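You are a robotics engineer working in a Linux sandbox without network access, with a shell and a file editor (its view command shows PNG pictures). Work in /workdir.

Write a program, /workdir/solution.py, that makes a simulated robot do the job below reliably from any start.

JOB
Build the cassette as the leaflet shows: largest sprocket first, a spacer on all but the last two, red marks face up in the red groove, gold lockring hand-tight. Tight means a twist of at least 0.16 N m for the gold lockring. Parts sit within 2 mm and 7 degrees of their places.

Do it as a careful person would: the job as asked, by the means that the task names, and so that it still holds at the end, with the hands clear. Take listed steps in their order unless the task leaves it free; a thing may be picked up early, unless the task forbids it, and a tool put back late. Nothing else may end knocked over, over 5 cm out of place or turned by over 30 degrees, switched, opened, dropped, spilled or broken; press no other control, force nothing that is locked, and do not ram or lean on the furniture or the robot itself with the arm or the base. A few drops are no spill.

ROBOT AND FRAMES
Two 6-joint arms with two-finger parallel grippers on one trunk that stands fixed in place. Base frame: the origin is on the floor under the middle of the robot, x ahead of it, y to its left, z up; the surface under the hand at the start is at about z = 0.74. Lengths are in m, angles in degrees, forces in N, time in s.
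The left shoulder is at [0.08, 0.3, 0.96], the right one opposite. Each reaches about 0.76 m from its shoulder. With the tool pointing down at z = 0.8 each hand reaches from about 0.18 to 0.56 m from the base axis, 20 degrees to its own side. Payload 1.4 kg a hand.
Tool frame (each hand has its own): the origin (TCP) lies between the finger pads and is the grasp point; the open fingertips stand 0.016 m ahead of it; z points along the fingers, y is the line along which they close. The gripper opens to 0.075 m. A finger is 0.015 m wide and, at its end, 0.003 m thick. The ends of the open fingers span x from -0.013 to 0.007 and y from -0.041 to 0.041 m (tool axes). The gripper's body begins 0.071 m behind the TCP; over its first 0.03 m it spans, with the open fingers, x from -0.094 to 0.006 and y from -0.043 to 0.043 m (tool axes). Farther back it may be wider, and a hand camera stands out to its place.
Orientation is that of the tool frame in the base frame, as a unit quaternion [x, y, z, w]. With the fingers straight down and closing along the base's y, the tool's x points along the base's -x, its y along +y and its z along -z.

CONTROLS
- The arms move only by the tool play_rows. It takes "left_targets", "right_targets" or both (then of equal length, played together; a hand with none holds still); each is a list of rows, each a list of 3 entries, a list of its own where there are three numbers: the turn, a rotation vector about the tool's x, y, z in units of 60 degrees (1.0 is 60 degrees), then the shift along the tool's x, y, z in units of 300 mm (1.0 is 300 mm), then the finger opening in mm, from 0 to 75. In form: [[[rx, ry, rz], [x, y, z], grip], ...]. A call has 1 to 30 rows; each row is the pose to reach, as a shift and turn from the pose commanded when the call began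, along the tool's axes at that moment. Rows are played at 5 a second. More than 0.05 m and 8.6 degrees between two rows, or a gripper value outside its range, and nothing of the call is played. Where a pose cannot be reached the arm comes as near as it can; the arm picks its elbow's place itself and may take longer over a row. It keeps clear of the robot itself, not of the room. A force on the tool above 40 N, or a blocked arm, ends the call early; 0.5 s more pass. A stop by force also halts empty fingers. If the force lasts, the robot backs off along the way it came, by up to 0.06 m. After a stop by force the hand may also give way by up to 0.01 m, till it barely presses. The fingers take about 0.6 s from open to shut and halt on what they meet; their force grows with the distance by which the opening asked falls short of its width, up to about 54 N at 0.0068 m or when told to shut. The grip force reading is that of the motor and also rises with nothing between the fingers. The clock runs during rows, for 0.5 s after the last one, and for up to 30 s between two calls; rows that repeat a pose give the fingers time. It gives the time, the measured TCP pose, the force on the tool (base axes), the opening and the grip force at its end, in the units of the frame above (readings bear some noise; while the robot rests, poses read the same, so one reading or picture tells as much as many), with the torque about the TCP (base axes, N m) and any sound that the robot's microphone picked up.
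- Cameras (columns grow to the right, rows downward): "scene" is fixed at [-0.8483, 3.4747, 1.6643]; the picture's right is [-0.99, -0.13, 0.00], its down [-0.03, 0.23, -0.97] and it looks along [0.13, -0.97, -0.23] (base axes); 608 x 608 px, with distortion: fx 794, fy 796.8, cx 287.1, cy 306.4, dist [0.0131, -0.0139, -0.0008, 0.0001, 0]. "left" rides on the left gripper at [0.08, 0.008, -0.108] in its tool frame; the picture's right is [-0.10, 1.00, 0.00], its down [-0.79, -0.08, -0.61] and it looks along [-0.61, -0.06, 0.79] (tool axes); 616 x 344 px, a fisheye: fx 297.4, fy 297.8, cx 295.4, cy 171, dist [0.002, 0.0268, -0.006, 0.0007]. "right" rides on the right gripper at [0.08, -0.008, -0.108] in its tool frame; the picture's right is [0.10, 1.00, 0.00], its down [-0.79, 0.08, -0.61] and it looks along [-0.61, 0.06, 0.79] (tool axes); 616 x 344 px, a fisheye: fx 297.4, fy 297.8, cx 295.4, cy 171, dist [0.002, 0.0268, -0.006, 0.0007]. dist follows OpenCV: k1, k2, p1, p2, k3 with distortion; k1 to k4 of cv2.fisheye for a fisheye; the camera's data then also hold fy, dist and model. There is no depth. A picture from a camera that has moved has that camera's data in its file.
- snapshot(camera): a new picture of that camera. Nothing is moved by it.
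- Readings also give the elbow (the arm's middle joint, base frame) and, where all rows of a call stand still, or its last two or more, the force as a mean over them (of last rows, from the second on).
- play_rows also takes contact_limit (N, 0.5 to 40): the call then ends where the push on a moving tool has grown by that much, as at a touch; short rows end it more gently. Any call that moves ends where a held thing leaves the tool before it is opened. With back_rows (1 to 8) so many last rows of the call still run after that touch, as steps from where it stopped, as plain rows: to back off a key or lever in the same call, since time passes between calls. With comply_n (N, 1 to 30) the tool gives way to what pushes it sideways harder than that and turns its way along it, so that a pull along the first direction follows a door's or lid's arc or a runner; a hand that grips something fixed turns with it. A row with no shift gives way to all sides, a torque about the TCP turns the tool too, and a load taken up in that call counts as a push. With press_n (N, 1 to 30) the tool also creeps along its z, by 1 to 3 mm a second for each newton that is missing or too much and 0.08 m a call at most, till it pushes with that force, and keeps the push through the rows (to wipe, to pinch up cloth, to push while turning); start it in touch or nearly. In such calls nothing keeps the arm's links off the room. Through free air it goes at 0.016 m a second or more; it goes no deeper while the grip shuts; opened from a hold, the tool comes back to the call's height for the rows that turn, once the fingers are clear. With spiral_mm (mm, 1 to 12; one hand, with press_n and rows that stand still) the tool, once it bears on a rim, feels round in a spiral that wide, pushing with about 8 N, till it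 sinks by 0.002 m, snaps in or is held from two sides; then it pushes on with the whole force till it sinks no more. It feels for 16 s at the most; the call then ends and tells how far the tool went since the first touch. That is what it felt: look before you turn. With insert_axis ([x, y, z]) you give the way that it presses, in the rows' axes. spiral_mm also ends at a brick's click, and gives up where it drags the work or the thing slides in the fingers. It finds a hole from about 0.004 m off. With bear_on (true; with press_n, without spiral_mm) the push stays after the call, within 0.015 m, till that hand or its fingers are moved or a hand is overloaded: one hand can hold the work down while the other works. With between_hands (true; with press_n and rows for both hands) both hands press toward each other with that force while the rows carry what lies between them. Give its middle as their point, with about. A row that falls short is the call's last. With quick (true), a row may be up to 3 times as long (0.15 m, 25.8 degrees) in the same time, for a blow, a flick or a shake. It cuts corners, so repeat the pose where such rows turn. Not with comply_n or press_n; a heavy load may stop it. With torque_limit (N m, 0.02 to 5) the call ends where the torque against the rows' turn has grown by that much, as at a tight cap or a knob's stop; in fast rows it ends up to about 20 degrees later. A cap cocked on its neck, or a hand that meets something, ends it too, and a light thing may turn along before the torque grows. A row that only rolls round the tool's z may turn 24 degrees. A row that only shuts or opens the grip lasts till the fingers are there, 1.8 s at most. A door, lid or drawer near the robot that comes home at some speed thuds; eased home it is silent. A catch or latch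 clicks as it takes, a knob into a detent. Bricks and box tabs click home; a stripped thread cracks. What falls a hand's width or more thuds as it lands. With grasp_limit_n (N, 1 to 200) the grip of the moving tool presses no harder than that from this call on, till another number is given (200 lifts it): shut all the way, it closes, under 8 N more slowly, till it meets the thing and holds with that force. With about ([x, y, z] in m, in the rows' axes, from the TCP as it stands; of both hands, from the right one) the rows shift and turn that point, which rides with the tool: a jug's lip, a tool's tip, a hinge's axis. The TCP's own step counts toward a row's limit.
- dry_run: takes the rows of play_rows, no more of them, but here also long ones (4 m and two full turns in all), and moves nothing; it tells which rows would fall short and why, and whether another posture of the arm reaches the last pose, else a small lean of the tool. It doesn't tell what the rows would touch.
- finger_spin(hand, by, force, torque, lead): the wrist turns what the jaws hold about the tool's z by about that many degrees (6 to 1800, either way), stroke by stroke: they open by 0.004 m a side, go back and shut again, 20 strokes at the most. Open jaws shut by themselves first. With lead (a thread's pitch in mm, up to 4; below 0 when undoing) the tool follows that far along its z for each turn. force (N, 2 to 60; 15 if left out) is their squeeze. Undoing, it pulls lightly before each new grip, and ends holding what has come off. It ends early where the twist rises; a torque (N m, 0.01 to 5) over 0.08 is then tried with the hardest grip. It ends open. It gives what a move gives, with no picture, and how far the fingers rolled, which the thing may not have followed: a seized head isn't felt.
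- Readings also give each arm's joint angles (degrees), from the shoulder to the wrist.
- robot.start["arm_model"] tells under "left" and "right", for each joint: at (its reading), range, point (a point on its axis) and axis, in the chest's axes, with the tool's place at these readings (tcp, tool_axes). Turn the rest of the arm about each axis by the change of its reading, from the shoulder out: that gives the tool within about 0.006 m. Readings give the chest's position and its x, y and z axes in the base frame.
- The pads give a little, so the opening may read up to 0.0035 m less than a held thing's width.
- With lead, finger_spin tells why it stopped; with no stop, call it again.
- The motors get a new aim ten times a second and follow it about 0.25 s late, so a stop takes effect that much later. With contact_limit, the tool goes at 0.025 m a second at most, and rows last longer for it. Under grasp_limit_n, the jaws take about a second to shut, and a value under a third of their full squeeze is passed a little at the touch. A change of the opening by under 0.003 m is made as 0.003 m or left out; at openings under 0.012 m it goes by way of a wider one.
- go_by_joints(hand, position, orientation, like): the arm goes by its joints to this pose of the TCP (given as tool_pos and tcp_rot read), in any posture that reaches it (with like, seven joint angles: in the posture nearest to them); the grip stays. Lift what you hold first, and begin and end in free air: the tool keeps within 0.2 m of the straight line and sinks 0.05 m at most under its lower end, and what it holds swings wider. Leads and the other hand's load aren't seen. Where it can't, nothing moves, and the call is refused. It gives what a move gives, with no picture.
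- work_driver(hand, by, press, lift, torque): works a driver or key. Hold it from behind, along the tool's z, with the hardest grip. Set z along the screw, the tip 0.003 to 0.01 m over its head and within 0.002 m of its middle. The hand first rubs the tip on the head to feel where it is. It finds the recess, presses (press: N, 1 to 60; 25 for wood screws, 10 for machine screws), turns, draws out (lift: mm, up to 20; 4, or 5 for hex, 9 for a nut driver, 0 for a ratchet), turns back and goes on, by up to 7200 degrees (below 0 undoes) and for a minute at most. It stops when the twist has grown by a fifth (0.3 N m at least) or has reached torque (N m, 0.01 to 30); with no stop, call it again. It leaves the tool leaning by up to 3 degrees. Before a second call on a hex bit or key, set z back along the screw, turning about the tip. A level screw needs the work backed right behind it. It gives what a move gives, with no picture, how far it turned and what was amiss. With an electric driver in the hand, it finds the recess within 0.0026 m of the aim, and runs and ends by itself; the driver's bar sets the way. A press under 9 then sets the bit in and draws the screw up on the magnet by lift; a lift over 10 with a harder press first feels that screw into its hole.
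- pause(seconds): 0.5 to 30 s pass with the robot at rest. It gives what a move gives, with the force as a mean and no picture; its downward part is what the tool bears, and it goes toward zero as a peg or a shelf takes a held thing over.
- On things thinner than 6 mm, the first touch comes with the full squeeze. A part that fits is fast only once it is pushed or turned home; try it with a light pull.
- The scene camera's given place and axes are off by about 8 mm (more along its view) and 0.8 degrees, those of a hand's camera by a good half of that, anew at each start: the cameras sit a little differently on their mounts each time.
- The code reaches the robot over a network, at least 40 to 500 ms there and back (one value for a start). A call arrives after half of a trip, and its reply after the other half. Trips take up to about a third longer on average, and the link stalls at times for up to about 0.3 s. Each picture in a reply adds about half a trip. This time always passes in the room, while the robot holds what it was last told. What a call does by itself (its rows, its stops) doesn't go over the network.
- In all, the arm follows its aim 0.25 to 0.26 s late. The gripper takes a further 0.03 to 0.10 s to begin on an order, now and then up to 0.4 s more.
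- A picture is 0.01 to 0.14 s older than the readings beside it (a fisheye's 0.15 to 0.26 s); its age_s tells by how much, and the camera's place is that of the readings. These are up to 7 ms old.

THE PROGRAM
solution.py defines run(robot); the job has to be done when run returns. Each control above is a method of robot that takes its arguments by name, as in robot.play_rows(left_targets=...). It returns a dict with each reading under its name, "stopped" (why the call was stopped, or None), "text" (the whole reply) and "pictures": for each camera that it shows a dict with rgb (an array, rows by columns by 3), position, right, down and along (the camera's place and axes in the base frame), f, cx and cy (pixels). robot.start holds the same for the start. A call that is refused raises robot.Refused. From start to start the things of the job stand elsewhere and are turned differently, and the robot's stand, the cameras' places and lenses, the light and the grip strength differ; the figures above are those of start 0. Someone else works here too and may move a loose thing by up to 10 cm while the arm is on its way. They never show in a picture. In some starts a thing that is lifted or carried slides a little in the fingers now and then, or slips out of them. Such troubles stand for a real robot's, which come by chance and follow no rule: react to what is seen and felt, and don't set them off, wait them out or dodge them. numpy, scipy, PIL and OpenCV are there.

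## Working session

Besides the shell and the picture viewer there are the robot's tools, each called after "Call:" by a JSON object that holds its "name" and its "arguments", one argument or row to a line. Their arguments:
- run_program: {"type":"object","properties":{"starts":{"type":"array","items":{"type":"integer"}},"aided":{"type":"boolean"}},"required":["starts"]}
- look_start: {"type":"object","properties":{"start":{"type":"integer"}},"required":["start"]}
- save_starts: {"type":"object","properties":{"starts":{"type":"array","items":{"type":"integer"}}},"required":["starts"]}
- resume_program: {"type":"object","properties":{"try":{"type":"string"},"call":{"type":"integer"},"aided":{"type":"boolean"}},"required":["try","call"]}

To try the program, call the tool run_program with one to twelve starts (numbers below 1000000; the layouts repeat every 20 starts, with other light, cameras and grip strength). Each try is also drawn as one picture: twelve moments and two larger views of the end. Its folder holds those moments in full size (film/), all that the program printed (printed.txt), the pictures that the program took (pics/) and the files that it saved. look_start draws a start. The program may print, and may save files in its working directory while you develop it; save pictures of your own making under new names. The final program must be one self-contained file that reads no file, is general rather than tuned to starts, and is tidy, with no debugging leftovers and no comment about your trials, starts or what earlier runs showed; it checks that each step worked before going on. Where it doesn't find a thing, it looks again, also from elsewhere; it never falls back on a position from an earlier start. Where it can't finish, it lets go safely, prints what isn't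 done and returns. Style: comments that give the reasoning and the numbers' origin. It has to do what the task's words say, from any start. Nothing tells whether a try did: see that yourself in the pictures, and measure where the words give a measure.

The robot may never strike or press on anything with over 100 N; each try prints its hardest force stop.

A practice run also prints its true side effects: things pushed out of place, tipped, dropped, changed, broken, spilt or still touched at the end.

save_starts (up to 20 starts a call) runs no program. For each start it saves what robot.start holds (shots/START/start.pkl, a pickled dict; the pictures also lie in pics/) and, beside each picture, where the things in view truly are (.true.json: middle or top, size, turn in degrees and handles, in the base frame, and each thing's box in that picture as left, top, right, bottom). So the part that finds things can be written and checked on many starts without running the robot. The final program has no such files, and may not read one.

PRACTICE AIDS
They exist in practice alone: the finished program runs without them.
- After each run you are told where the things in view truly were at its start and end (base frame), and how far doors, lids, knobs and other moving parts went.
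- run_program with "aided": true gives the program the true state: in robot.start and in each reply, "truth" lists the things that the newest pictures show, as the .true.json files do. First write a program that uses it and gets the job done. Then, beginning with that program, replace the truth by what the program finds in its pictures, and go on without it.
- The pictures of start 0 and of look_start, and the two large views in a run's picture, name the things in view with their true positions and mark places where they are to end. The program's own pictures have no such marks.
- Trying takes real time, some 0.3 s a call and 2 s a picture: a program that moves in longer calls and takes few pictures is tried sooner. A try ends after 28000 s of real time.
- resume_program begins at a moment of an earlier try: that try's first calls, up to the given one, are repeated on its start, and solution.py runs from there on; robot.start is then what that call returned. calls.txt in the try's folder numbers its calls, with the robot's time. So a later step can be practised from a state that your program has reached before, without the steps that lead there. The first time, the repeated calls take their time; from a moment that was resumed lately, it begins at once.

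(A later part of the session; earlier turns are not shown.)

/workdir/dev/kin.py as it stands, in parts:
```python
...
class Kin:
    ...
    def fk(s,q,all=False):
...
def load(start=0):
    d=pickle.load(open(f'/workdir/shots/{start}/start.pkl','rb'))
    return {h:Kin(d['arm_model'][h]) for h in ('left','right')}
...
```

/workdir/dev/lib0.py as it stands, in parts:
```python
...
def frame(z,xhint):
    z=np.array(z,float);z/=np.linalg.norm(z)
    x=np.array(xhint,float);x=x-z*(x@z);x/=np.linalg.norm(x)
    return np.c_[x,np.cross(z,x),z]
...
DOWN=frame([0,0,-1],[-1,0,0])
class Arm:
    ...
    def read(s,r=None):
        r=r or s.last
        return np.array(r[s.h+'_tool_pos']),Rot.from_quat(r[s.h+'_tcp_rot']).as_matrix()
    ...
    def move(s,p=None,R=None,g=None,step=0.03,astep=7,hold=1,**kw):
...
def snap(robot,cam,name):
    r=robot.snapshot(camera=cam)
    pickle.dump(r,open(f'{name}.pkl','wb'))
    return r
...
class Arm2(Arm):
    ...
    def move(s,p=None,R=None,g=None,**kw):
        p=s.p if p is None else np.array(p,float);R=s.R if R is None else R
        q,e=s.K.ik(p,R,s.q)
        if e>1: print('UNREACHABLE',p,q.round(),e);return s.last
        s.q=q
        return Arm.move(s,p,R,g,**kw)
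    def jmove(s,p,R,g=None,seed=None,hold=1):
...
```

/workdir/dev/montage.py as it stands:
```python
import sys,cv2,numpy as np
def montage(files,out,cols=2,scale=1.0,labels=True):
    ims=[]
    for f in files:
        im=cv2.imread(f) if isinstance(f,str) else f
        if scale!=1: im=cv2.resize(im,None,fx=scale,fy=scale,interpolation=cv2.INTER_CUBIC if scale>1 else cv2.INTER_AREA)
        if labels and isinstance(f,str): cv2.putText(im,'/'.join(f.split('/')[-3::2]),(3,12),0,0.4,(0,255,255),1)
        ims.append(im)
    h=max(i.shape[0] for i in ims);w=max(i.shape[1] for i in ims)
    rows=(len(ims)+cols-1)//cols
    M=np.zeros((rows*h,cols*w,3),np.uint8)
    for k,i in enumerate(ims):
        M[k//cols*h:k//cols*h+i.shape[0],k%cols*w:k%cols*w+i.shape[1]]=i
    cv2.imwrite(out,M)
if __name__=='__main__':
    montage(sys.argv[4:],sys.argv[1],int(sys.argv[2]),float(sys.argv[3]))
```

```bash
cd /workdir; head -c 700 runs/004_start3/printed.txt; echo; python3 dev/montage.py view/a.png 2 1.5 $(ls runs/004_start3/pics/*left.png | tail -6)
```

```text
{'stopped': None, 'text': 'left hand would fall short: row 2 (row 2: joint 4 at its end (1 is at the shoulder); short by 0.175 m and 0.0 degrees; no clear posture reaches the last pose from here)', 'left hand would fall short': 'row 2 (row 2: joint 4 at its end (1 is at the shoulder); short by 0.175 m and 0.0 degrees; no clear posture reaches the last pose from here)', 'truth': [{'name': 'thirty-two-tooth sprocket', 'centre': [0.536, 0.215, 0.822], 'size': [0.135, 0.131, 0.002], 'yaw': -90.0, 'tilt': 90, 'foot_top_z': [0.756, 0.887]}, {'name': 'cassette spacer', 'centre': [0.346, 0.092, 0.763], 'size': [0.043, 0.043, 0.003], 'yaw': -90.0, 'tilt': 0, 'foot_top_z': [0.762, 0.765]}, {'name': 't
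```

View /workdir/view/a.png

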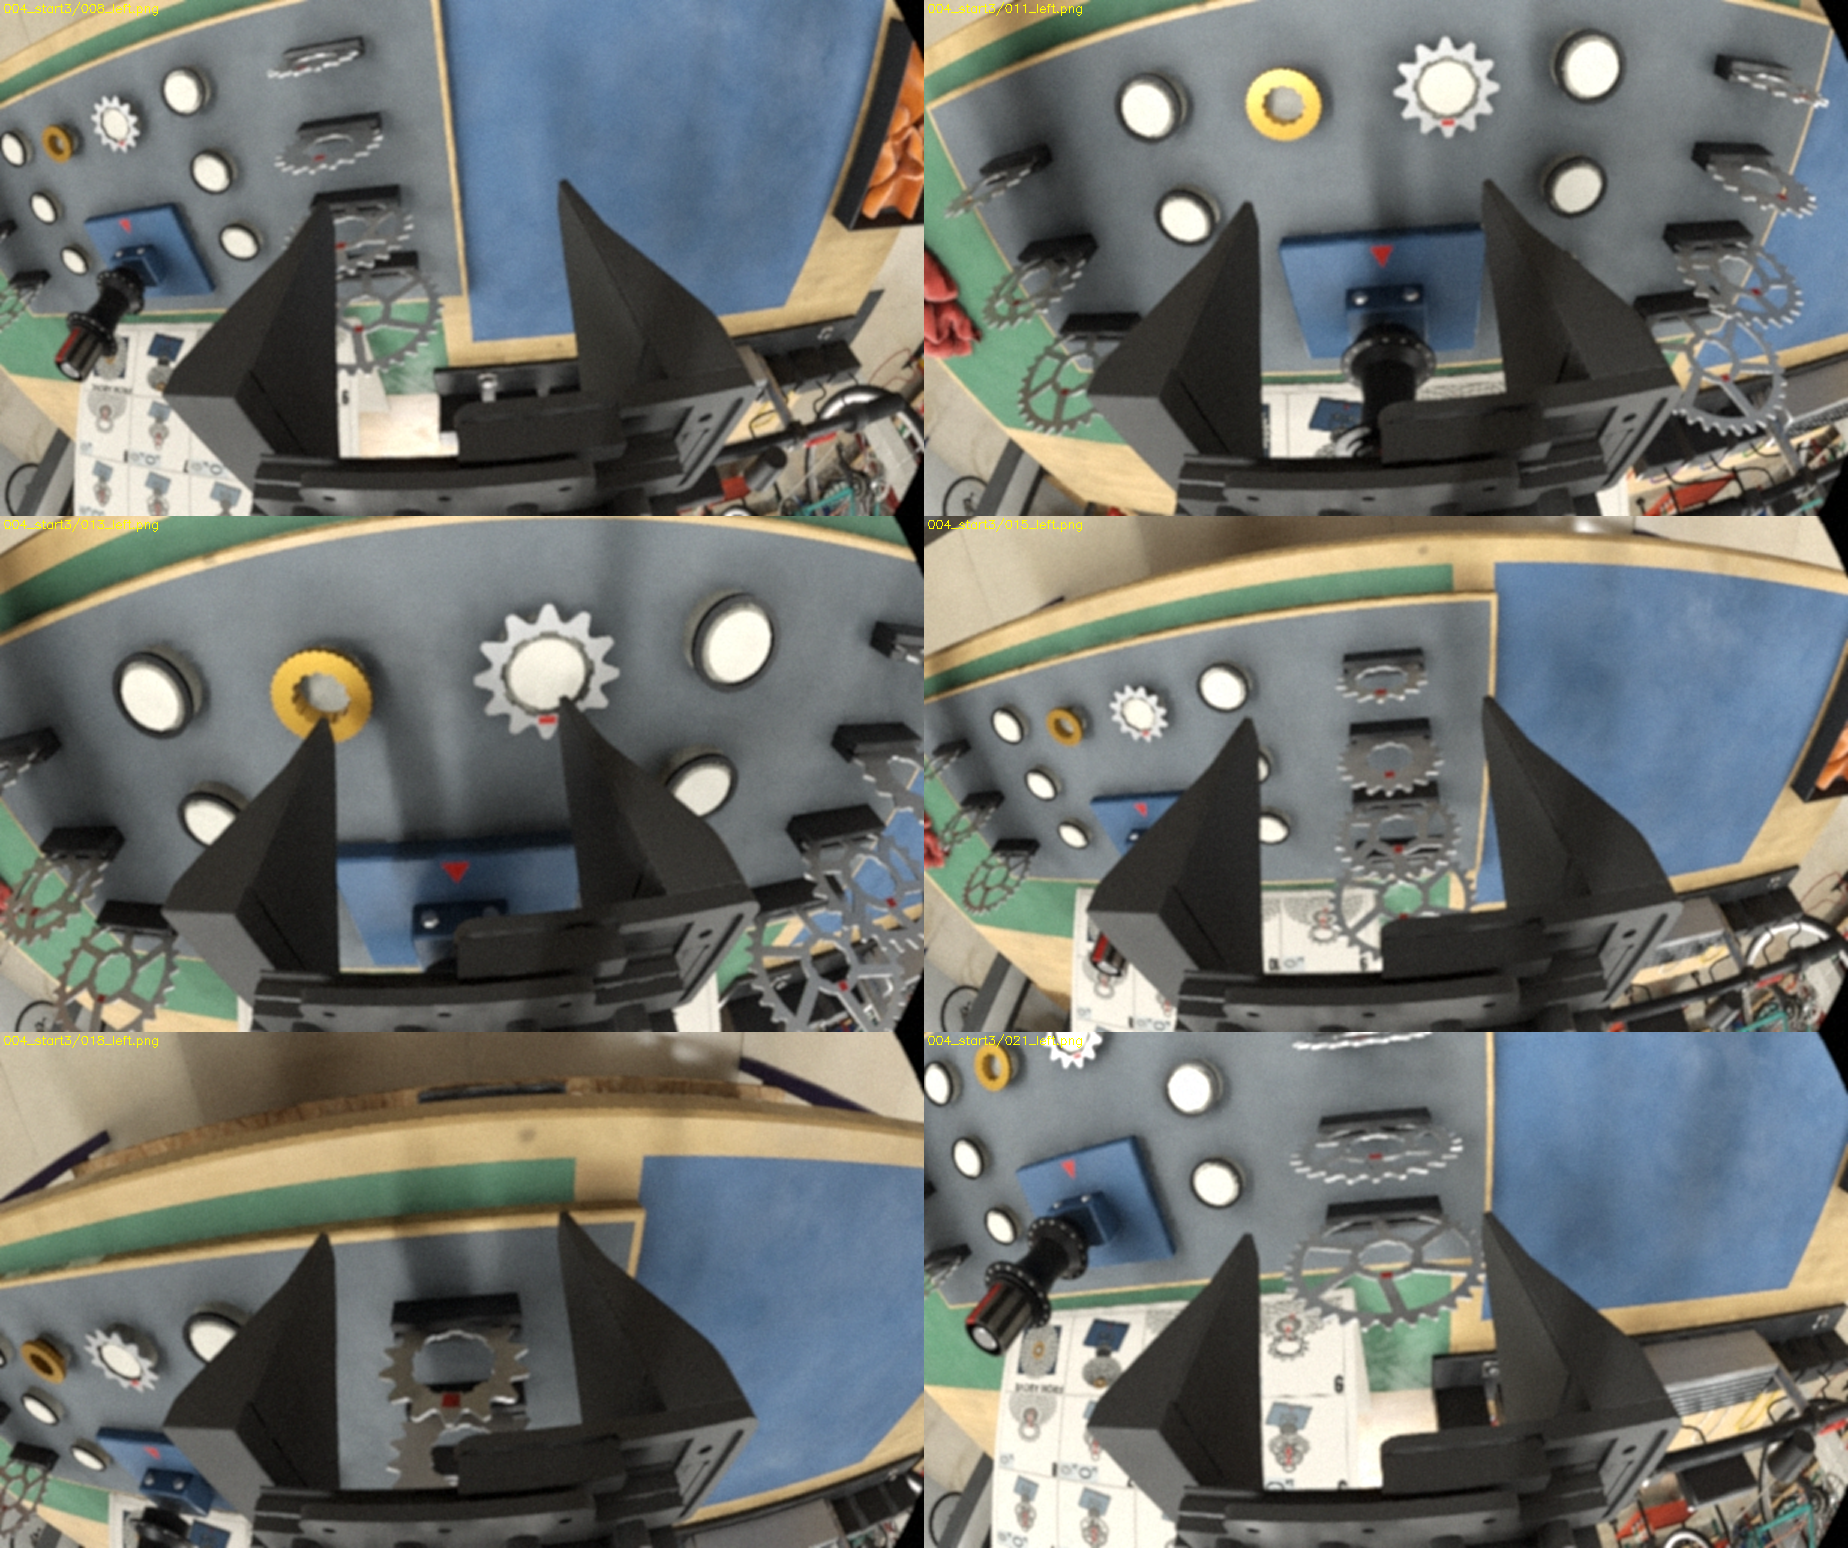

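```bash
cd /workdir; cat >> dev/lib0.py <<'E'
from scipy.optimize import least_squares
def camframe(h):
    sg=1 if h=='left' else -1
    Rc=np.array([[-0.10*sg,1,0],[-.79,-.08*sg,-.61],[-.61,-.06*sg,.79]]).T
    u,_,vt=np.linalg.svd(Rc)
    return np.array([0.08,0.008*sg,-0.108]),u@vt
def lookq(K,h,cam,target,dirc=(0,-0.15,1),seeds=None,w=300):
    tc,Rc=camframe(h);dirc=np.array(dirc,float);dirc/=np.linalg.norm(dirc)
    lo,hi=K.rng[K.idx].T
    best=None
    for roll in seeds or (0,-90,90):
        def full(x):
            q=np.zeros(7);q[K.idx]=x;return q
        def f(x):
            p,R=K.fk(full(x));c=p+R@tc;d=np.array(target)-c;d=(R@Rc).T@d/np.linalg.norm(d)
            return np.r_[(c-cam)*w,(d-dirc)*100,(x[5]-roll)*0.01]
        r=least_squares(f,[30,40,80,20,90,roll],bounds=(lo+4,hi-4))
        if best is None or r.cost<best[0]:best=(r.cost,full(r.x))
    p,R=K.fk(best[1])
    print('look',np.round(cam,3),'->',(p+R@tc).round(3),'tcp',p.round(3),'z',R[:,2].round(2),best[1].round(),round(best[0],1))
    return p,R,best[1]
E
cat > solution.py <<'E'
import sys;sys.path.insert(0,'/workdir/dev')
from lib0 import *
def run(robot):
    L=Arm2(robot,'left');R=Arm2(robot,'right')
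    L.move([0.33,0.35,0.97])
    R.move([0.36,-0.3,0.97])
    hub=np.array([0.501,-0.03,0.919])
    for i,(cam,t,sd) in enumerate([([0.42,-0.06,1.08],[0.70,-0.03,0.87],(0,)),([0.50,-0.06,1.06],[0.70,-0.03,0.87],(0,)),(hub+[-0.05,-0.05,0.13],hub,None),(hub+[0,-0.03,0.14],hub,None),(hub+[-0.12,-0.03,0.10],hub,(0,))]):
        p,Rr,q=lookq(R.K,'right',np.array(cam),t,seeds=sd,dirc=(0,0,1) if i<2 else (0,-0.25,1))
        if p[2]<0.96:print('low');continue
        R.jmove(p,Rr,seed=q);snap(robot,'right',f'a{i}')
E
cat > /tmp/t.py <<'E'
import sys;sys.path.insert(0,'/workdir/dev')
from lib0 import *
import kin
K=kin.load(3)
hub=np.array([0.501,-0.03,0.919])
for i,(cam,t,sd) in enumerate([([0.42,-0.06,1.08],[0.70,-0.03,0.87],(0,)),([0.50,-0.06,1.06],[0.70,-0.03,0.87],(0,)),(hub+[-0.05,-0.05,0.13],hub,None),(hub+[0,-0.03,0.14],hub,None),(hub+[-0.12,-0.03,0.10],hub,(0,))]):
    lookq(K['right'],'right',np.array(cam),t,seeds=sd,dirc=(0,0,1) if i<2 else (0,-0.25,1))
E
python3 /tmp/t.py
```

```text
look [ 0.42 -0.06  1.08] -> [ 0.42 -0.06  1.08] tcp [ 0.526 -0.047  0.998] z [ 0.28  0.33 -0.9 ] [22. 59.  0. 14. 84. 78. 44.] 0.1
look [ 0.5  -0.06  1.06] -> [ 0.5  -0.06  1.06] tcp [ 0.596 -0.043  0.967] z [ 0.29  0.58 -0.76] [14. 69.  0. 14. 68. 60. 67.] 0.2
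look [ 0.451 -0.08   1.049] -> [ 0.451 -0.08   1.049] tcp [ 0.507 -0.063  0.928] z [ 0.16  0.67 -0.72] [12. 37.  0. 85. 36. 51. 90.] 0.0
look [ 0.501 -0.06   1.059] -> [ 0.501 -0.06   1.059] tcp [ 0.478 -0.014  0.935] z [ 0.31 -0.06 -0.95] [ 44.  45.   0.  58.  67. 105. -90.] 0.0
look [ 0.381 -0.06   1.019] -> [ 0.381 -0.06   1.019] tcp [ 0.491 -0.015  0.956] z [ 0.54 -0.09 -0.84] [ 41.  49.   0.  44.  65. 115.   0.] 0.0
```

```bash
cd /workdir; cat > solution.py <<'E'
import sys;sys.path.insert(0,'/workdir/dev')
from lib0 import *
def run(robot):
    L=Arm2(robot,'left');R=Arm2(robot,'right')
    L.move([0.33,0.35,0.97])
    R.move([0.36,-0.3,0.97])
    hub=np.array([0.501,-0.03,0.919])
    for i,(cam,t,sd) in enumerate([([0.42,-0.06,1.08],[0.70,-0.03,0.87],(0,)),([0.46,-0.04,1.07],[0.70,-0.03,0.90],(0,)),(hub+[-0.12,-0.03,0.10],hub,(0,)),(hub+[-0.06,-0.01,0.15],hub,(0,)),(hub+[-0.04,-0.05,0.16],hub,(90,)),(hub+[-0.14,-0.0,0.03],hub,(0,))]):
        p,Rr,q=lookq(R.K,'right',np.array(cam),t,seeds=sd,dirc=(0,-0.1,1) if i<2 else (0,-0.25,1))
        if p[2]<0.945:print('low');continue
        R.jmove(p,Rr,seed=q);snap(robot,'right',f'a{i}')
E
```

```text
(no output)
```

Call:
{"name": "run_program", "arguments": {
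  "starts": [3]
}}

```text
start 3: the program ran to its end; ended at 17 s after 12 calls; force stops 0; side effects: none; picture: runs/005_start3/film.png
truly, at the start (base frame, m): thirty-two-tooth sprocket middle [0.536, 0.215, 0.822], turned -90.0 degrees; cassette spacer middle [0.346, 0.092, 0.763], turned -90.0 degrees; twenty-eight-tooth sprocket middle [0.516, -0.275, 0.814], turned -90.0 degrees; cassette spacer middle [0.421, 0.092, 0.763], turned -90.0 degrees; twenty-four-tooth sprocket middle [0.466, 0.215, 0.806], turned -90.0 degrees; cassette spacer middle [0.496, 0.092, 0.763], turned -90.0 degrees; twenty-one-tooth sprocket middle [0.436, -0.275, 0.8], turned -90.0 degrees; cassette spacer middle [0.346, -0.152, 0.763], turned -90.0 degrees; eighteen-tooth sprocket middle [0.401, 0.214, 0.795], turned -90.0 degrees; cassette spacer middle [0.421, -0.152, 0.763], turned -90.0 degrees; sixteen-tooth sprocket middle [0.361, -0.277, 0.791], turned -90.0 degrees; cassette spacer middle [0.496, -0.152, 0.763], turned -90.0 degrees; fourteen-tooth sprocket middle [0.341, 0.213, 0.787], turned -90.0 degrees; twelve-tooth sprocket middle [0.356, 0.012, 0.764], turned -90.0 degrees; gold lockring middle [0.356, -0.072, 0.764], turned -90.0 degrees; hub stand middle [0.501, -0.03, 0.835], turned -90.0 degrees
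truly, at the end (base frame, m): thirty-two-tooth sprocket middle [0.536, 0.215, 0.822], turned -90.0 degrees; cassette spacer middle [0.346, 0.092, 0.763], turned -90.0 degrees; twenty-eight-tooth sprocket middle [0.516, -0.275, 0.814], turned -90.0 degrees; cassette spacer middle [0.421, 0.092, 0.763], turned -90.0 degrees; twenty-four-tooth sprocket middle [0.466, 0.215, 0.806], turned -90.0 degrees; cassette spacer middle [0.496, 0.092, 0.763], turned -90.0 degrees; twenty-one-tooth sprocket middle [0.436, -0.275, 0.8], turned -90.0 degrees; cassette spacer middle [0.346, -0.152, 0.763], turned -90.0 degrees; eighteen-tooth sprocket middle [0.401, 0.214, 0.795], turned -90.0 degrees; cassette spacer middle [0.421, -0.152, 0.763], turned -90.0 degrees; sixteen-tooth sprocket middle [0.361, -0.277, 0.791], turned -90.0 degrees; cassette spacer middle [0.496, -0.152, 0.763], turned -90.0 degrees; fourteen-tooth sprocket middle [0.341, 0.213, 0.787], turned -90.0 degrees; twelve-tooth sprocket middle [0.356, 0.012, 0.764], turned -90.0 degrees; gold lockring middle [0.356, -0.072, 0.764], turned -90.0 degrees; hub stand middle [0.501, -0.03, 0.835], turned -90.0 degrees
left cmd [0.33 0.35 0.97] err [ 1.5 -1.9 -1.3] [0.1 0.5 0. ] F [1.1, -0.4, -0.4] q [-8.5, 10.5, 0.0, 95.7, 74.1, 90.4, -8.4] open 0.0751 []
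right cmd [ 0.36 -0.3   0.97] err [ 1.7 -0.1 -4.3] [-0.   0.2  0.1] F [0.4, 1.2, -0.5] q [0.2, 16.8, 0.0, 88.6, 75.2, 90.3, -0.2] open 0.0751 []
look [ 0.42 -0.06  1.08] -> [ 0.42 -0.06  1.08] tcp [ 0.533 -0.052  1.008] z [ 0.37  0.26 -0.89] [23. 58.  0. 14. 82. 84. 42.] 0.1
right jcmd [ 0.5334 -0.0524  1.0079] err [ 1.4 -0.3 13.4] [ 0.5 -2.1 -0.2] F [-0.5, -0.4, 1.8] q [22.7, 55.5, 0.0, 15.6, 80.6, 84.6, 42.1]
look [ 0.46 -0.04  1.07] -> [ 0.46 -0.04  1.07] tcp [ 0.575 -0.042  1.   ] z [ 0.43  0.33 -0.84] [20. 61.  0. 14. 73. 81. 54.] 0.1
right jcmd [ 0.5748 -0.0417  0.9998] err [-1.6  0.6 -0.4] [-0.3 -0.   0.3] F [2.9, 1.7, 0.2] q [20.6, 58.9, 0.0, 17.8, 71.4, 80.9, 53.7]
look [ 0.381 -0.06   1.019] -> [ 0.381 -0.06   1.019] tcp [ 0.491 -0.015  0.956] z [ 0.54 -0.09 -0.84] [ 41.  49.   0.  44.  65. 115.   0.] 0.0
right jcmd [ 0.4912 -0.015   0.9561] err [ 1.4 -0.4 -2.1] [ 0.2  0.2 -0.3] F [-0.4, 0.1, -0.7] q [41.2, 49.5, 0.0, 43.5, 64.7, 115.1, 0.2]
look [ 0.441 -0.04   1.069] -> [ 0.441 -0.04   1.069] tcp [ 0.511 -0.053  0.954] z [ 0.06  0.33 -0.94] [19. 59.  0. 27. 84. 73. 66.] 0.2
right jcmd [ 0.5106 -0.0527  0.9544] err [-1.6 -0.2 -1.3] [-0.5 -0.1  0.1] F [-1.6, 0.1, -0.6] q [19.2, 57.3, 0.0, 29.9, 82.6, 73.4, 65.4]
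look [ 0.461 -0.08   1.079] -> [ 0.461 -0.08   1.079] tcp [ 0.502 -0.07   0.951] z [ 0.08  0.63 -0.77] [12. 39.  0. 75. 52. 53. 90.] 0.0
right jcmd [ 0.5019 -0.0698  0.9511] err [-2.4  0.6 -1.8] [-0.3  0.2  0.3] F [-4.4, 0.7, -0.4] q [11.9, 38.5, 0.0, 75.1, 52.0, 53.0, 89.8]
look [ 0.361 -0.03   0.949] -> [ 0.361 -0.03   0.949] tcp [ 0.493 -0.007  0.941] z [ 0.84 -0.3  -0.45] [ 49.  42.   0.  73.  29. 147.   0.] 0.0
low
```

```bash
cd /workdir; ls runs/005_start3/pics/*right.png; python3 - <<'E'
import cv2,glob,numpy as np
fs=sorted(glob.glob('runs/005_start3/pics/*right.png'))[1:]
ims=[cv2.imread(f)[::-1,::-1] for f in fs]
a=[cv2.resize(i[:,120:500],None,fx=2.3,fy=2.3,interpolation=cv2.INTER_CUBIC) for i in ims[:2]]
b=[cv2.resize(i[190:330,250:390],None,fx=4.16,fy=4.16,interpolation=cv2.INTER_CUBIC) for i in ims[2:]]
A=np.hstack(a);B=np.hstack(b)
w=min(A.shape[1],B.shape[1])
cv2.imwrite('view/a.png',np.vstack([A[:,:w],B[:,:w]]))
E
```

```text
runs/005_start3/pics/000_right.png
runs/005_start3/pics/005_right.png
runs/005_start3/pics/007_right.png
runs/005_start3/pics/009_right.png
runs/005_start3/pics/012_right.png
runs/005_start3/pics/014_right.png
```

View /workdir/view/a.png

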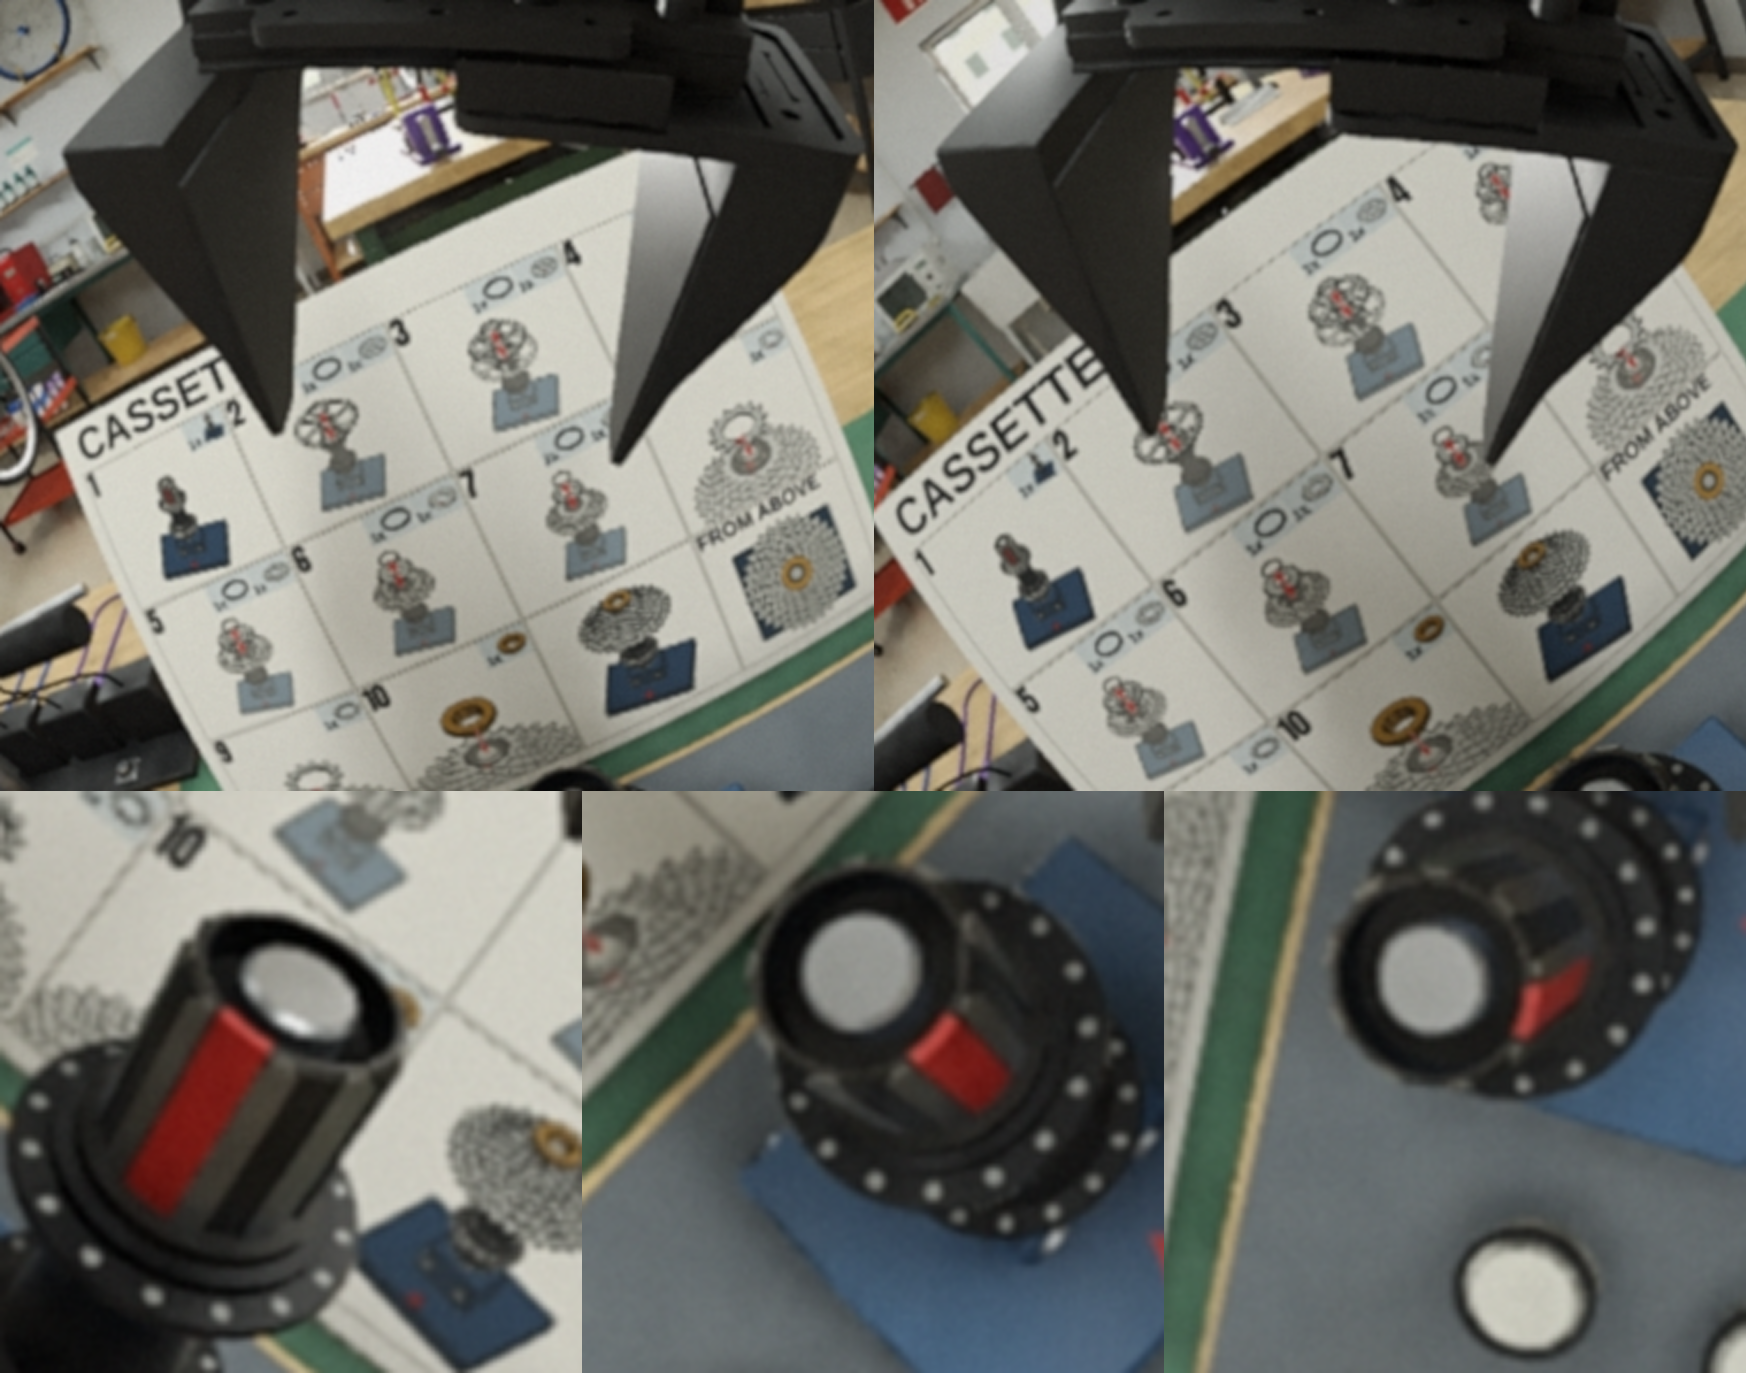

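```bash
cd /workdir
python3 - <<'E'
import cv2,numpy as np,json,pickle
for s in range(20):
    o=[]
    for c in ('left','right'):
        im=cv2.imread(f'shots/{s}/pics/000_{c}.png');g=cv2.cvtColor(im,cv2.COLOR_BGR2GRAY).astype(np.float32)
        g1=np.hypot(cv2.Sobel(g,-1,1,0),cv2.Sobel(g,-1,0,1));gb=cv2.GaussianBlur(g,(0,0),2);g2=np.hypot(cv2.Sobel(gb,-1,1,0),cv2.Sobel(gb,-1,0,1))
        m=g2>np.percentile(g2,97)
        nz=np.median(np.abs(cv2.Laplacian(g,-1)))
        j=json.load(open(f'shots/{s}/pics/000_{c}.json'))
        o.append(f"{c} sharp {np.percentile(g1,99)/np.percentile(g2,99):.2f} noise {nz:.1f} mean {im.reshape(-1,3).mean(0).round()} f {j['f']} c {j['cx']},{j['cy']}")
    print(s,*o,j['dist'])
E
```

```text
0 left sharp 2.44 noise 4.0 mean [110. 110. 107.] f 297.4 c 295.4,171.0 right sharp 2.15 noise 5.0 mean [101. 113. 111.] f 297.4 c 295.4,171.0 [0.002, 0.0268, -0.006, 0.0007]
1 left sharp 1.84 noise 5.0 mean [88. 88. 84.] f 297.4 c 295.4,171.0 right sharp 2.40 noise 3.0 mean [78. 90. 91.] f 297.4 c 295.4,171.0 [0.002, 0.0268, -0.006, 0.0007]
2 left sharp 2.42 noise 5.0 mean [110. 104.  94.] f 297.4 c 295.4,171.0 right sharp 2.29 noise 4.0 mean [ 93. 105. 104.] f 297.4 c 295.4,171.0 [0.002, 0.0268, -0.006, 0.0007]
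3 left sharp 1.83 noise 5.0 mean [123. 118. 110.] f 297.4 c 295.4,171.0 right sharp 1.93 noise 3.0 mean [88. 97. 94.] f 297.4 c 295.4,171.0 [0.002, 0.0268, -0.006, 0.0007]
4 left sharp 2.01 noise 5.0 mean [113. 116. 112.] f 297.4 c 295.4,171.0 right sharp 1.91 noise 3.0 mean [ 97. 108. 104.] f 297.4 c 295.4,171.0 [0.002, 0.0268, -0.006, 0.0007]
5 left sharp 2.38 noise 5.0 mean [91. 86. 82.] f 297.4 c 295.4,171.0 right sharp 2.28 noise 4.0 mean [88. 94. 93.] f 297.4 c 295.4,171.0 [0.002, 0.0268, -0.006, 0.0007]
6 left sharp 2.40 noise 4.0 mean [98. 95. 92.] f 297.4 c 295.4,171.0 right sharp 2.38 noise 5.0 mean [75. 86. 86.] f 297.4 c 295.4,171.0 [0.002, 0.0268, -0.006, 0.0007]
7 left sharp 2.28 noise 3.0 mean [128. 116.  97.] f 297.4 c 295.4,171.0 right sharp 2.26 noise 3.0 mean [76. 84. 86.] f 297.4 c 295.4,171.0 [0.002, 0.0268, -0.006, 0.0007]
8 left sharp 1.91 noise 5.0 mean [118. 109.  97.] f 297.4 c 295.4,171.0 right sharp 1.82 noise 6.0 mean [90. 98. 97.] f 297.4 c 295.4,171.0 [0.002, 0.0268, -0.006, 0.0007]
9 left sharp 2.03 noise 3.0 mean [96. 96. 90.] f 297.4 c 295.4,171.0 right sharp 2.36 noise 5.0 mean [ 88. 100.  99.] f 297.4 c 295.4,171.0 [0.002, 0.0268, -0.006, 0.0007]
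10 left sharp 2.13 noise 6.0 mean [136. 129. 115.] f 297.4 c 295.4,171.0 right sharp 2.44 noise 3.0 mean [105. 112. 107.] f 297.4 c 295.4,171.0 [0.002, 0.0268, -0.006, 0.0007]
11 left sharp 2.24 noise 3.0 mean [143. 132. 120.] f 297.4 c 295.4,171.0 right sharp 2.18 noise 3.0 mean [100. 108. 107.] f 297.4 c 295.4,171.0 [0.002, 0.0268, -0.006, 0.0007]
12 left sharp 2.37 noise 2.0 mean [113. 112. 102.] f 297.4 c 295.4,171.0 right sharp 2.06 noise 3.0 mean [ 99. 101.  98.] f 297.4 c 295.4,171.0 [0.002, 0.0268, -0.006, 0.0007]
13 left sharp 2.22 noise 3.0 mean [126. 116. 106.] f 297.4 c 295.4,171.0 right sharp 2.72 noise 5.0 mean [ 95. 102. 105.] f 297.4 c 295.4,171.0 [0.002, 0.0268, -0.006, 0.0007]
14 left sharp 1.80 noise 3.0 mean [111. 112. 118.] f 297.4 c 295.4,171.0 right sharp 2.04 noise 3.0 mean [113. 118. 118.] f 297.4 c 295.4,171.0 [0.002, 0.0268, -0.006, 0.0007]
15 left sharp 1.96 noise 3.0 mean [118. 109.  94.] f 297.4 c 295.4,171.0 right sharp 1.79 noise 6.0 mean [ 96. 101.  97.] f 297.4 c 295.4,171.0 [0.002, 0.0268, -0.006, 0.0007]
16 left sharp 1.94 noise 4.0 mean [120. 107.  97.] f 297.4 c 295.4,171.0 right sharp 2.23 noise 6.0 mean [100. 103. 104.] f 297.4 c 295.4,171.0 [0.002, 0.0268, -0.006, 0.0007]
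17 left sharp 2.28 noise 3.0 mean [124. 111. 105.] f 297.4 c 295.4,171.0 right sharp 2.54 noise 6.0 mean [119. 124. 127.] f 297.4 c 295.4,171.0 [0.002, 0.0268, -0.006, 0.0007]
18 left sharp 2.06 noise 2.0 mean [119. 110.  99.] f 297.4 c 295.4,171.0 right sharp 2.47 noise 6.0 mean [102. 109. 110.] f 297.4 c 295.4,171.0 [0.002, 0.0268, -0.006, 0.0007]
19 left sharp 2.32 noise 3.0 mean [151. 139. 126.] f 297.4 c 295.4,171.0 right sharp 1.99 noise 5.0 mean [103. 111. 118.] f 297.4 c 295.4,171.0 [0.002, 0.0268, -0.006, 0.0007]
```

```bash
cd /workdir; cat > solution.py <<'E'
import sys;sys.path.insert(0,'/workdir/dev')
from lib0 import *
def run(robot):
    L=Arm2(robot,'left');R=Arm2(robot,'right')
    L.move([0.33,0.35,0.97])
    R.move([0.33,-0.3,0.97],g=0)
    hub=np.array([0.501,-0.03,0.919])
    n=[0]
    def sn(c='right'):
        n[0]+=1;snap(robot,c,f'a{n[0]:02d}')
    # views of the hub, target at the sides of the picture
    for cam,dc,sd in [([-0.11,-0.03,0.05],(-.7,-.1,1),None),([-0.08,-0.02,0.09],(-.7,-.1,1),None),([-0.03,-0.04,0.11],(-.7,-.1,1),None),([0.0,-0.09,0.07],(-.7,-.1,1),None),([-0.02,-0.12,0.03],(.7,-.1,1),None),([-0.06,-0.06,0.1],(.7,-.1,1),None),([-0.0,-0.01,0.17],(0,-.35,1),None),([-0.1,-0.08,0.12],(0,-.35,1),None)]:
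        p,Rr,q=lookq(R.K,'right',hub+cam,hub,seeds=sd,dirc=dc)
        if p[2]<0.935:print('low');continue
        R.jmove(p,Rr,seed=q);sn()
    R.jmove([0.33,-0.25,0.97],DOWN)
    # pegs and racks
    for p in ([0.36,-0.08,0.86],[0.36,-0.12,0.80],[0.36,-0.12,0.86],[0.36,-0.20,0.90],[0.36,-0.20,0.95]):
        R.move(p,DOWN);sn()
    for cam,t in [([0.22,-0.25,0.88],[0.361,-0.277,0.79]),([0.29,-0.25,0.93],[0.436,-0.275,0.80]),([0.36,-0.25,0.98],[0.516,-0.275,0.81])]:
        p,Rr,q=lookq(R.K,'right',np.array(cam),t,seeds=(0,),dirc=(-.1,-.35,1))
        if p[2]<0.85:print('low');continue
        R.jmove(p,Rr,seed=q);sn()
    # other gripper
    R.jmove([0.33,-0.25,0.97],DOWN)
    P=np.array([0.45,0.10,1.0])
    L.jmove(P,frame([1,0,0],[0,-1,0]),g=30)
    for cam in ([-0.04,-0.2,0.0],[-0.06,-0.15,0.13]):
        p,Rr,q=lookq(R.K,'right',P+cam,P-[0.04,0,0],dirc=(-.6,-.1,1))
        R.jmove(p,Rr,seed=q);sn()
    L.jmove(P,frame([1,0,0],[0,0,-1]),g=30)
    p,Rr,q=lookq(R.K,'right',P+[-0.04,-0.2,0.0],P-[0.04,0,0],dirc=(-.6,-.1,1))
    R.jmove(p,Rr,seed=q);sn()
    L.move(g=0,hold=4);sn();sn('left')
    L.move(g=75,hold=4);sn()
    L.jmove(P,frame([1,0,0],[0,1,0]),g=0);sn()
E
cat > /tmp/fake.py <<'E'
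import sys,pickle,numpy as np
sys.path.insert(0,'/workdir');sys.path.insert(0,'/workdir/dev')
import os;os.chdir('/tmp')
class F:
    start=pickle.load(open('/workdir/shots/13/start.pkl','rb'))
    def play_rows(s,**k): return s.start
    def snapshot(s,**k): return {}
import solution
solution.run(F())
E
python3 /tmp/fake.py | grep -v cmd
```

```text
look [ 0.391 -0.06   0.969] -> [ 0.391 -0.06   0.969] tcp [ 0.475 -0.082  0.866] z [ 0.8  -0.53 -0.28] [ 49.  52.   0.  98.   6. 162. -90.] 0.0
low
look [ 0.421 -0.05   1.009] -> [ 0.421 -0.05   1.009] tcp [ 0.549 -0.02   0.98 ] z [ 0.62  0.75 -0.23] [ 17.  33.   0. 107. -34.  57.  90.] 0.0
look [ 0.471 -0.07   1.029] -> [ 0.471 -0.07   1.029] tcp [ 0.566 -0.007  0.957] z [ 0.27  0.89 -0.37] [14. 48.  0. 77.  2. 37. 90.] 0.0
look [ 0.501 -0.12   0.989] -> [ 0.501 -0.12   0.989] tcp [ 0.427 -0.048  0.903] z [-0.2   0.13 -0.97] [ 35.  48.   0.  54.  84.  77. -92.] 0.0
low
look [ 0.481 -0.15   0.949] -> [ 0.481 -0.15   0.949] tcp [ 0.567 -0.064  0.891] z [ 0.2   0.48 -0.85] [19. 72.  0. 14. 72. 67. -4.] 0.0
low
look [ 0.441 -0.09   1.019] -> [ 0.441 -0.09   1.019] tcp [ 0.429 -0.051  0.891] z [-0.23  0.78 -0.58] [13. 45.  0. 88. 52. 36. 90.] 0.0
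low
look [ 0.501 -0.04   1.089] -> [ 0.501 -0.04   1.089] tcp [ 0.467 -0.008  0.963] z [ 0.26 -0.13 -0.96] [ 46.  51.   0.  40.  84. 106. -93.] 0.0
look [ 0.401 -0.11   1.039] -> [ 0.401 -0.11   1.039] tcp [ 0.443 -0.024  0.945] z [ 0.77  0.22 -0.6 ] [ 50.  16.   0. 120.  -4. 116. -90.] 0.0
look [ 0.22 -0.25  0.88] -> [ 0.22 -0.25  0.88] tcp [ 0.345 -0.236  0.832] z [ 0.61 -0.27 -0.75] [ 30.   5.   0. 145.   3. 122.  -0.] 0.0
low
look [ 0.29 -0.25  0.93] -> [ 0.29 -0.25  0.93] tcp [ 0.409 -0.238  0.868] z [ 0.48 -0.17 -0.86] [ 19.  11.   0. 121.  22. 108.   0.] 0.0
look [ 0.36 -0.25  0.98] -> [ 0.36 -0.25  0.98] tcp [ 0.474 -0.238  0.909] z [ 0.39 -0.12 -0.91] [ 13.  24.   0.  93.  42. 102.   0.] 0.0
look [ 0.41 -0.1   1.  ] -> [ 0.41 -0.1   1.  ] tcp [0.368 0.015 0.944] z [ 0.26  0.73 -0.63] [ 44.   3.   0. 127.   2.  70. -90.] 0.0
look [ 0.39 -0.05  1.13] -> [ 0.39 -0.05  1.13] tcp [0.434 0.075 1.104] z [-0.29  0.96 -0.06] [26. 41.  0. 70. -1. 10. 90.] 0.0
look [ 0.41 -0.1   1.  ] -> [ 0.41 -0.1   1.  ] tcp [0.368 0.015 0.944] z [ 0.26  0.73 -0.63] [ 44.   3.   0. 127.   2.  70. -90.] 0.0
```

```bash
cd /workdir; python3 - <<'E'
s=open('solution.py').read()
s=s.replace("P=np.array([0.45,0.10,1.0])","P=np.array([0.48,0.15,1.06])").replace("[-0.04,-0.2,0.0]","[-0.04,-0.25,0.0]").replace("dirc=(-.6,-.1,1))","dirc=(.6,-.1,1),seeds=(0,90))").replace("[-0.06,-0.15,0.13]","[-0.04,-0.2,0.1]")
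s=s.replace("for cam,dc,sd in [(","for cam,dc,sd in [([-0.12,-0.03,0.06],(-.7,-.1,1),(90,)),([-0.02,-0.13,0.06],(-.7,-.1,1),(90,)),(").replace("if p[2]<0.85","if p[2]<0.825")
open('solution.py','w').write(s)
E
python3 /tmp/fake.py | grep -v cmd | cut -c1-130 | sed -n '1,4p;15,30p'
```

```text
look [ 0.381 -0.06   0.979] -> [ 0.381 -0.06   0.979] tcp [ 0.511 -0.031  1.001] z [0.65 0.75 0.09] [ 17.  33.   0. 123. -72.  58.
look [ 0.481 -0.16   0.979] -> [ 0.462 -0.136  0.995] tcp [ 0.528 -0.019  0.993] z [-0.12  0.99  0.03] [ 13.  62.   0.  71. -57.  
look [ 0.391 -0.06   0.969] -> [ 0.391 -0.06   0.969] tcp [ 0.475 -0.082  0.866] z [ 0.8  -0.53 -0.28] [ 49.  52.   0.  98.   6. 1
low
look [ 0.22 -0.25  0.88] -> [ 0.22 -0.25  0.88] tcp [ 0.345 -0.236  0.832] z [ 0.61 -0.27 -0.75] [ 30.   5.   0. 145.   3. 122.  -
look [ 0.29 -0.25  0.93] -> [ 0.29 -0.25  0.93] tcp [ 0.409 -0.238  0.868] z [ 0.48 -0.17 -0.86] [ 19.  11.   0. 121.  22. 108.   
look [ 0.36 -0.25  0.98] -> [ 0.36 -0.25  0.98] tcp [ 0.474 -0.238  0.909] z [ 0.39 -0.12 -0.91] [ 13.  24.   0.  93.  42. 102.   
look [ 0.44 -0.1   1.06] -> [ 0.44 -0.1   1.06] tcp [0.507 0.015 1.04 ] z [ 0.17  0.73 -0.66] [25. 57.  0. 14. 74. 54. -5.] 0.0
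look [ 0.44 -0.05  1.16] -> [ 0.44 -0.05  1.16] tcp [0.497 0.071 1.145] z [ 0.62  0.53 -0.58] [ 44.  47.   0.  14.  65.  93. -36.]
look [ 0.44 -0.1   1.06] -> [ 0.44 -0.1   1.06] tcp [0.507 0.015 1.04 ] z [ 0.17  0.73 -0.66] [25. 57.  0. 14. 74. 54. -5.] 0.0
```

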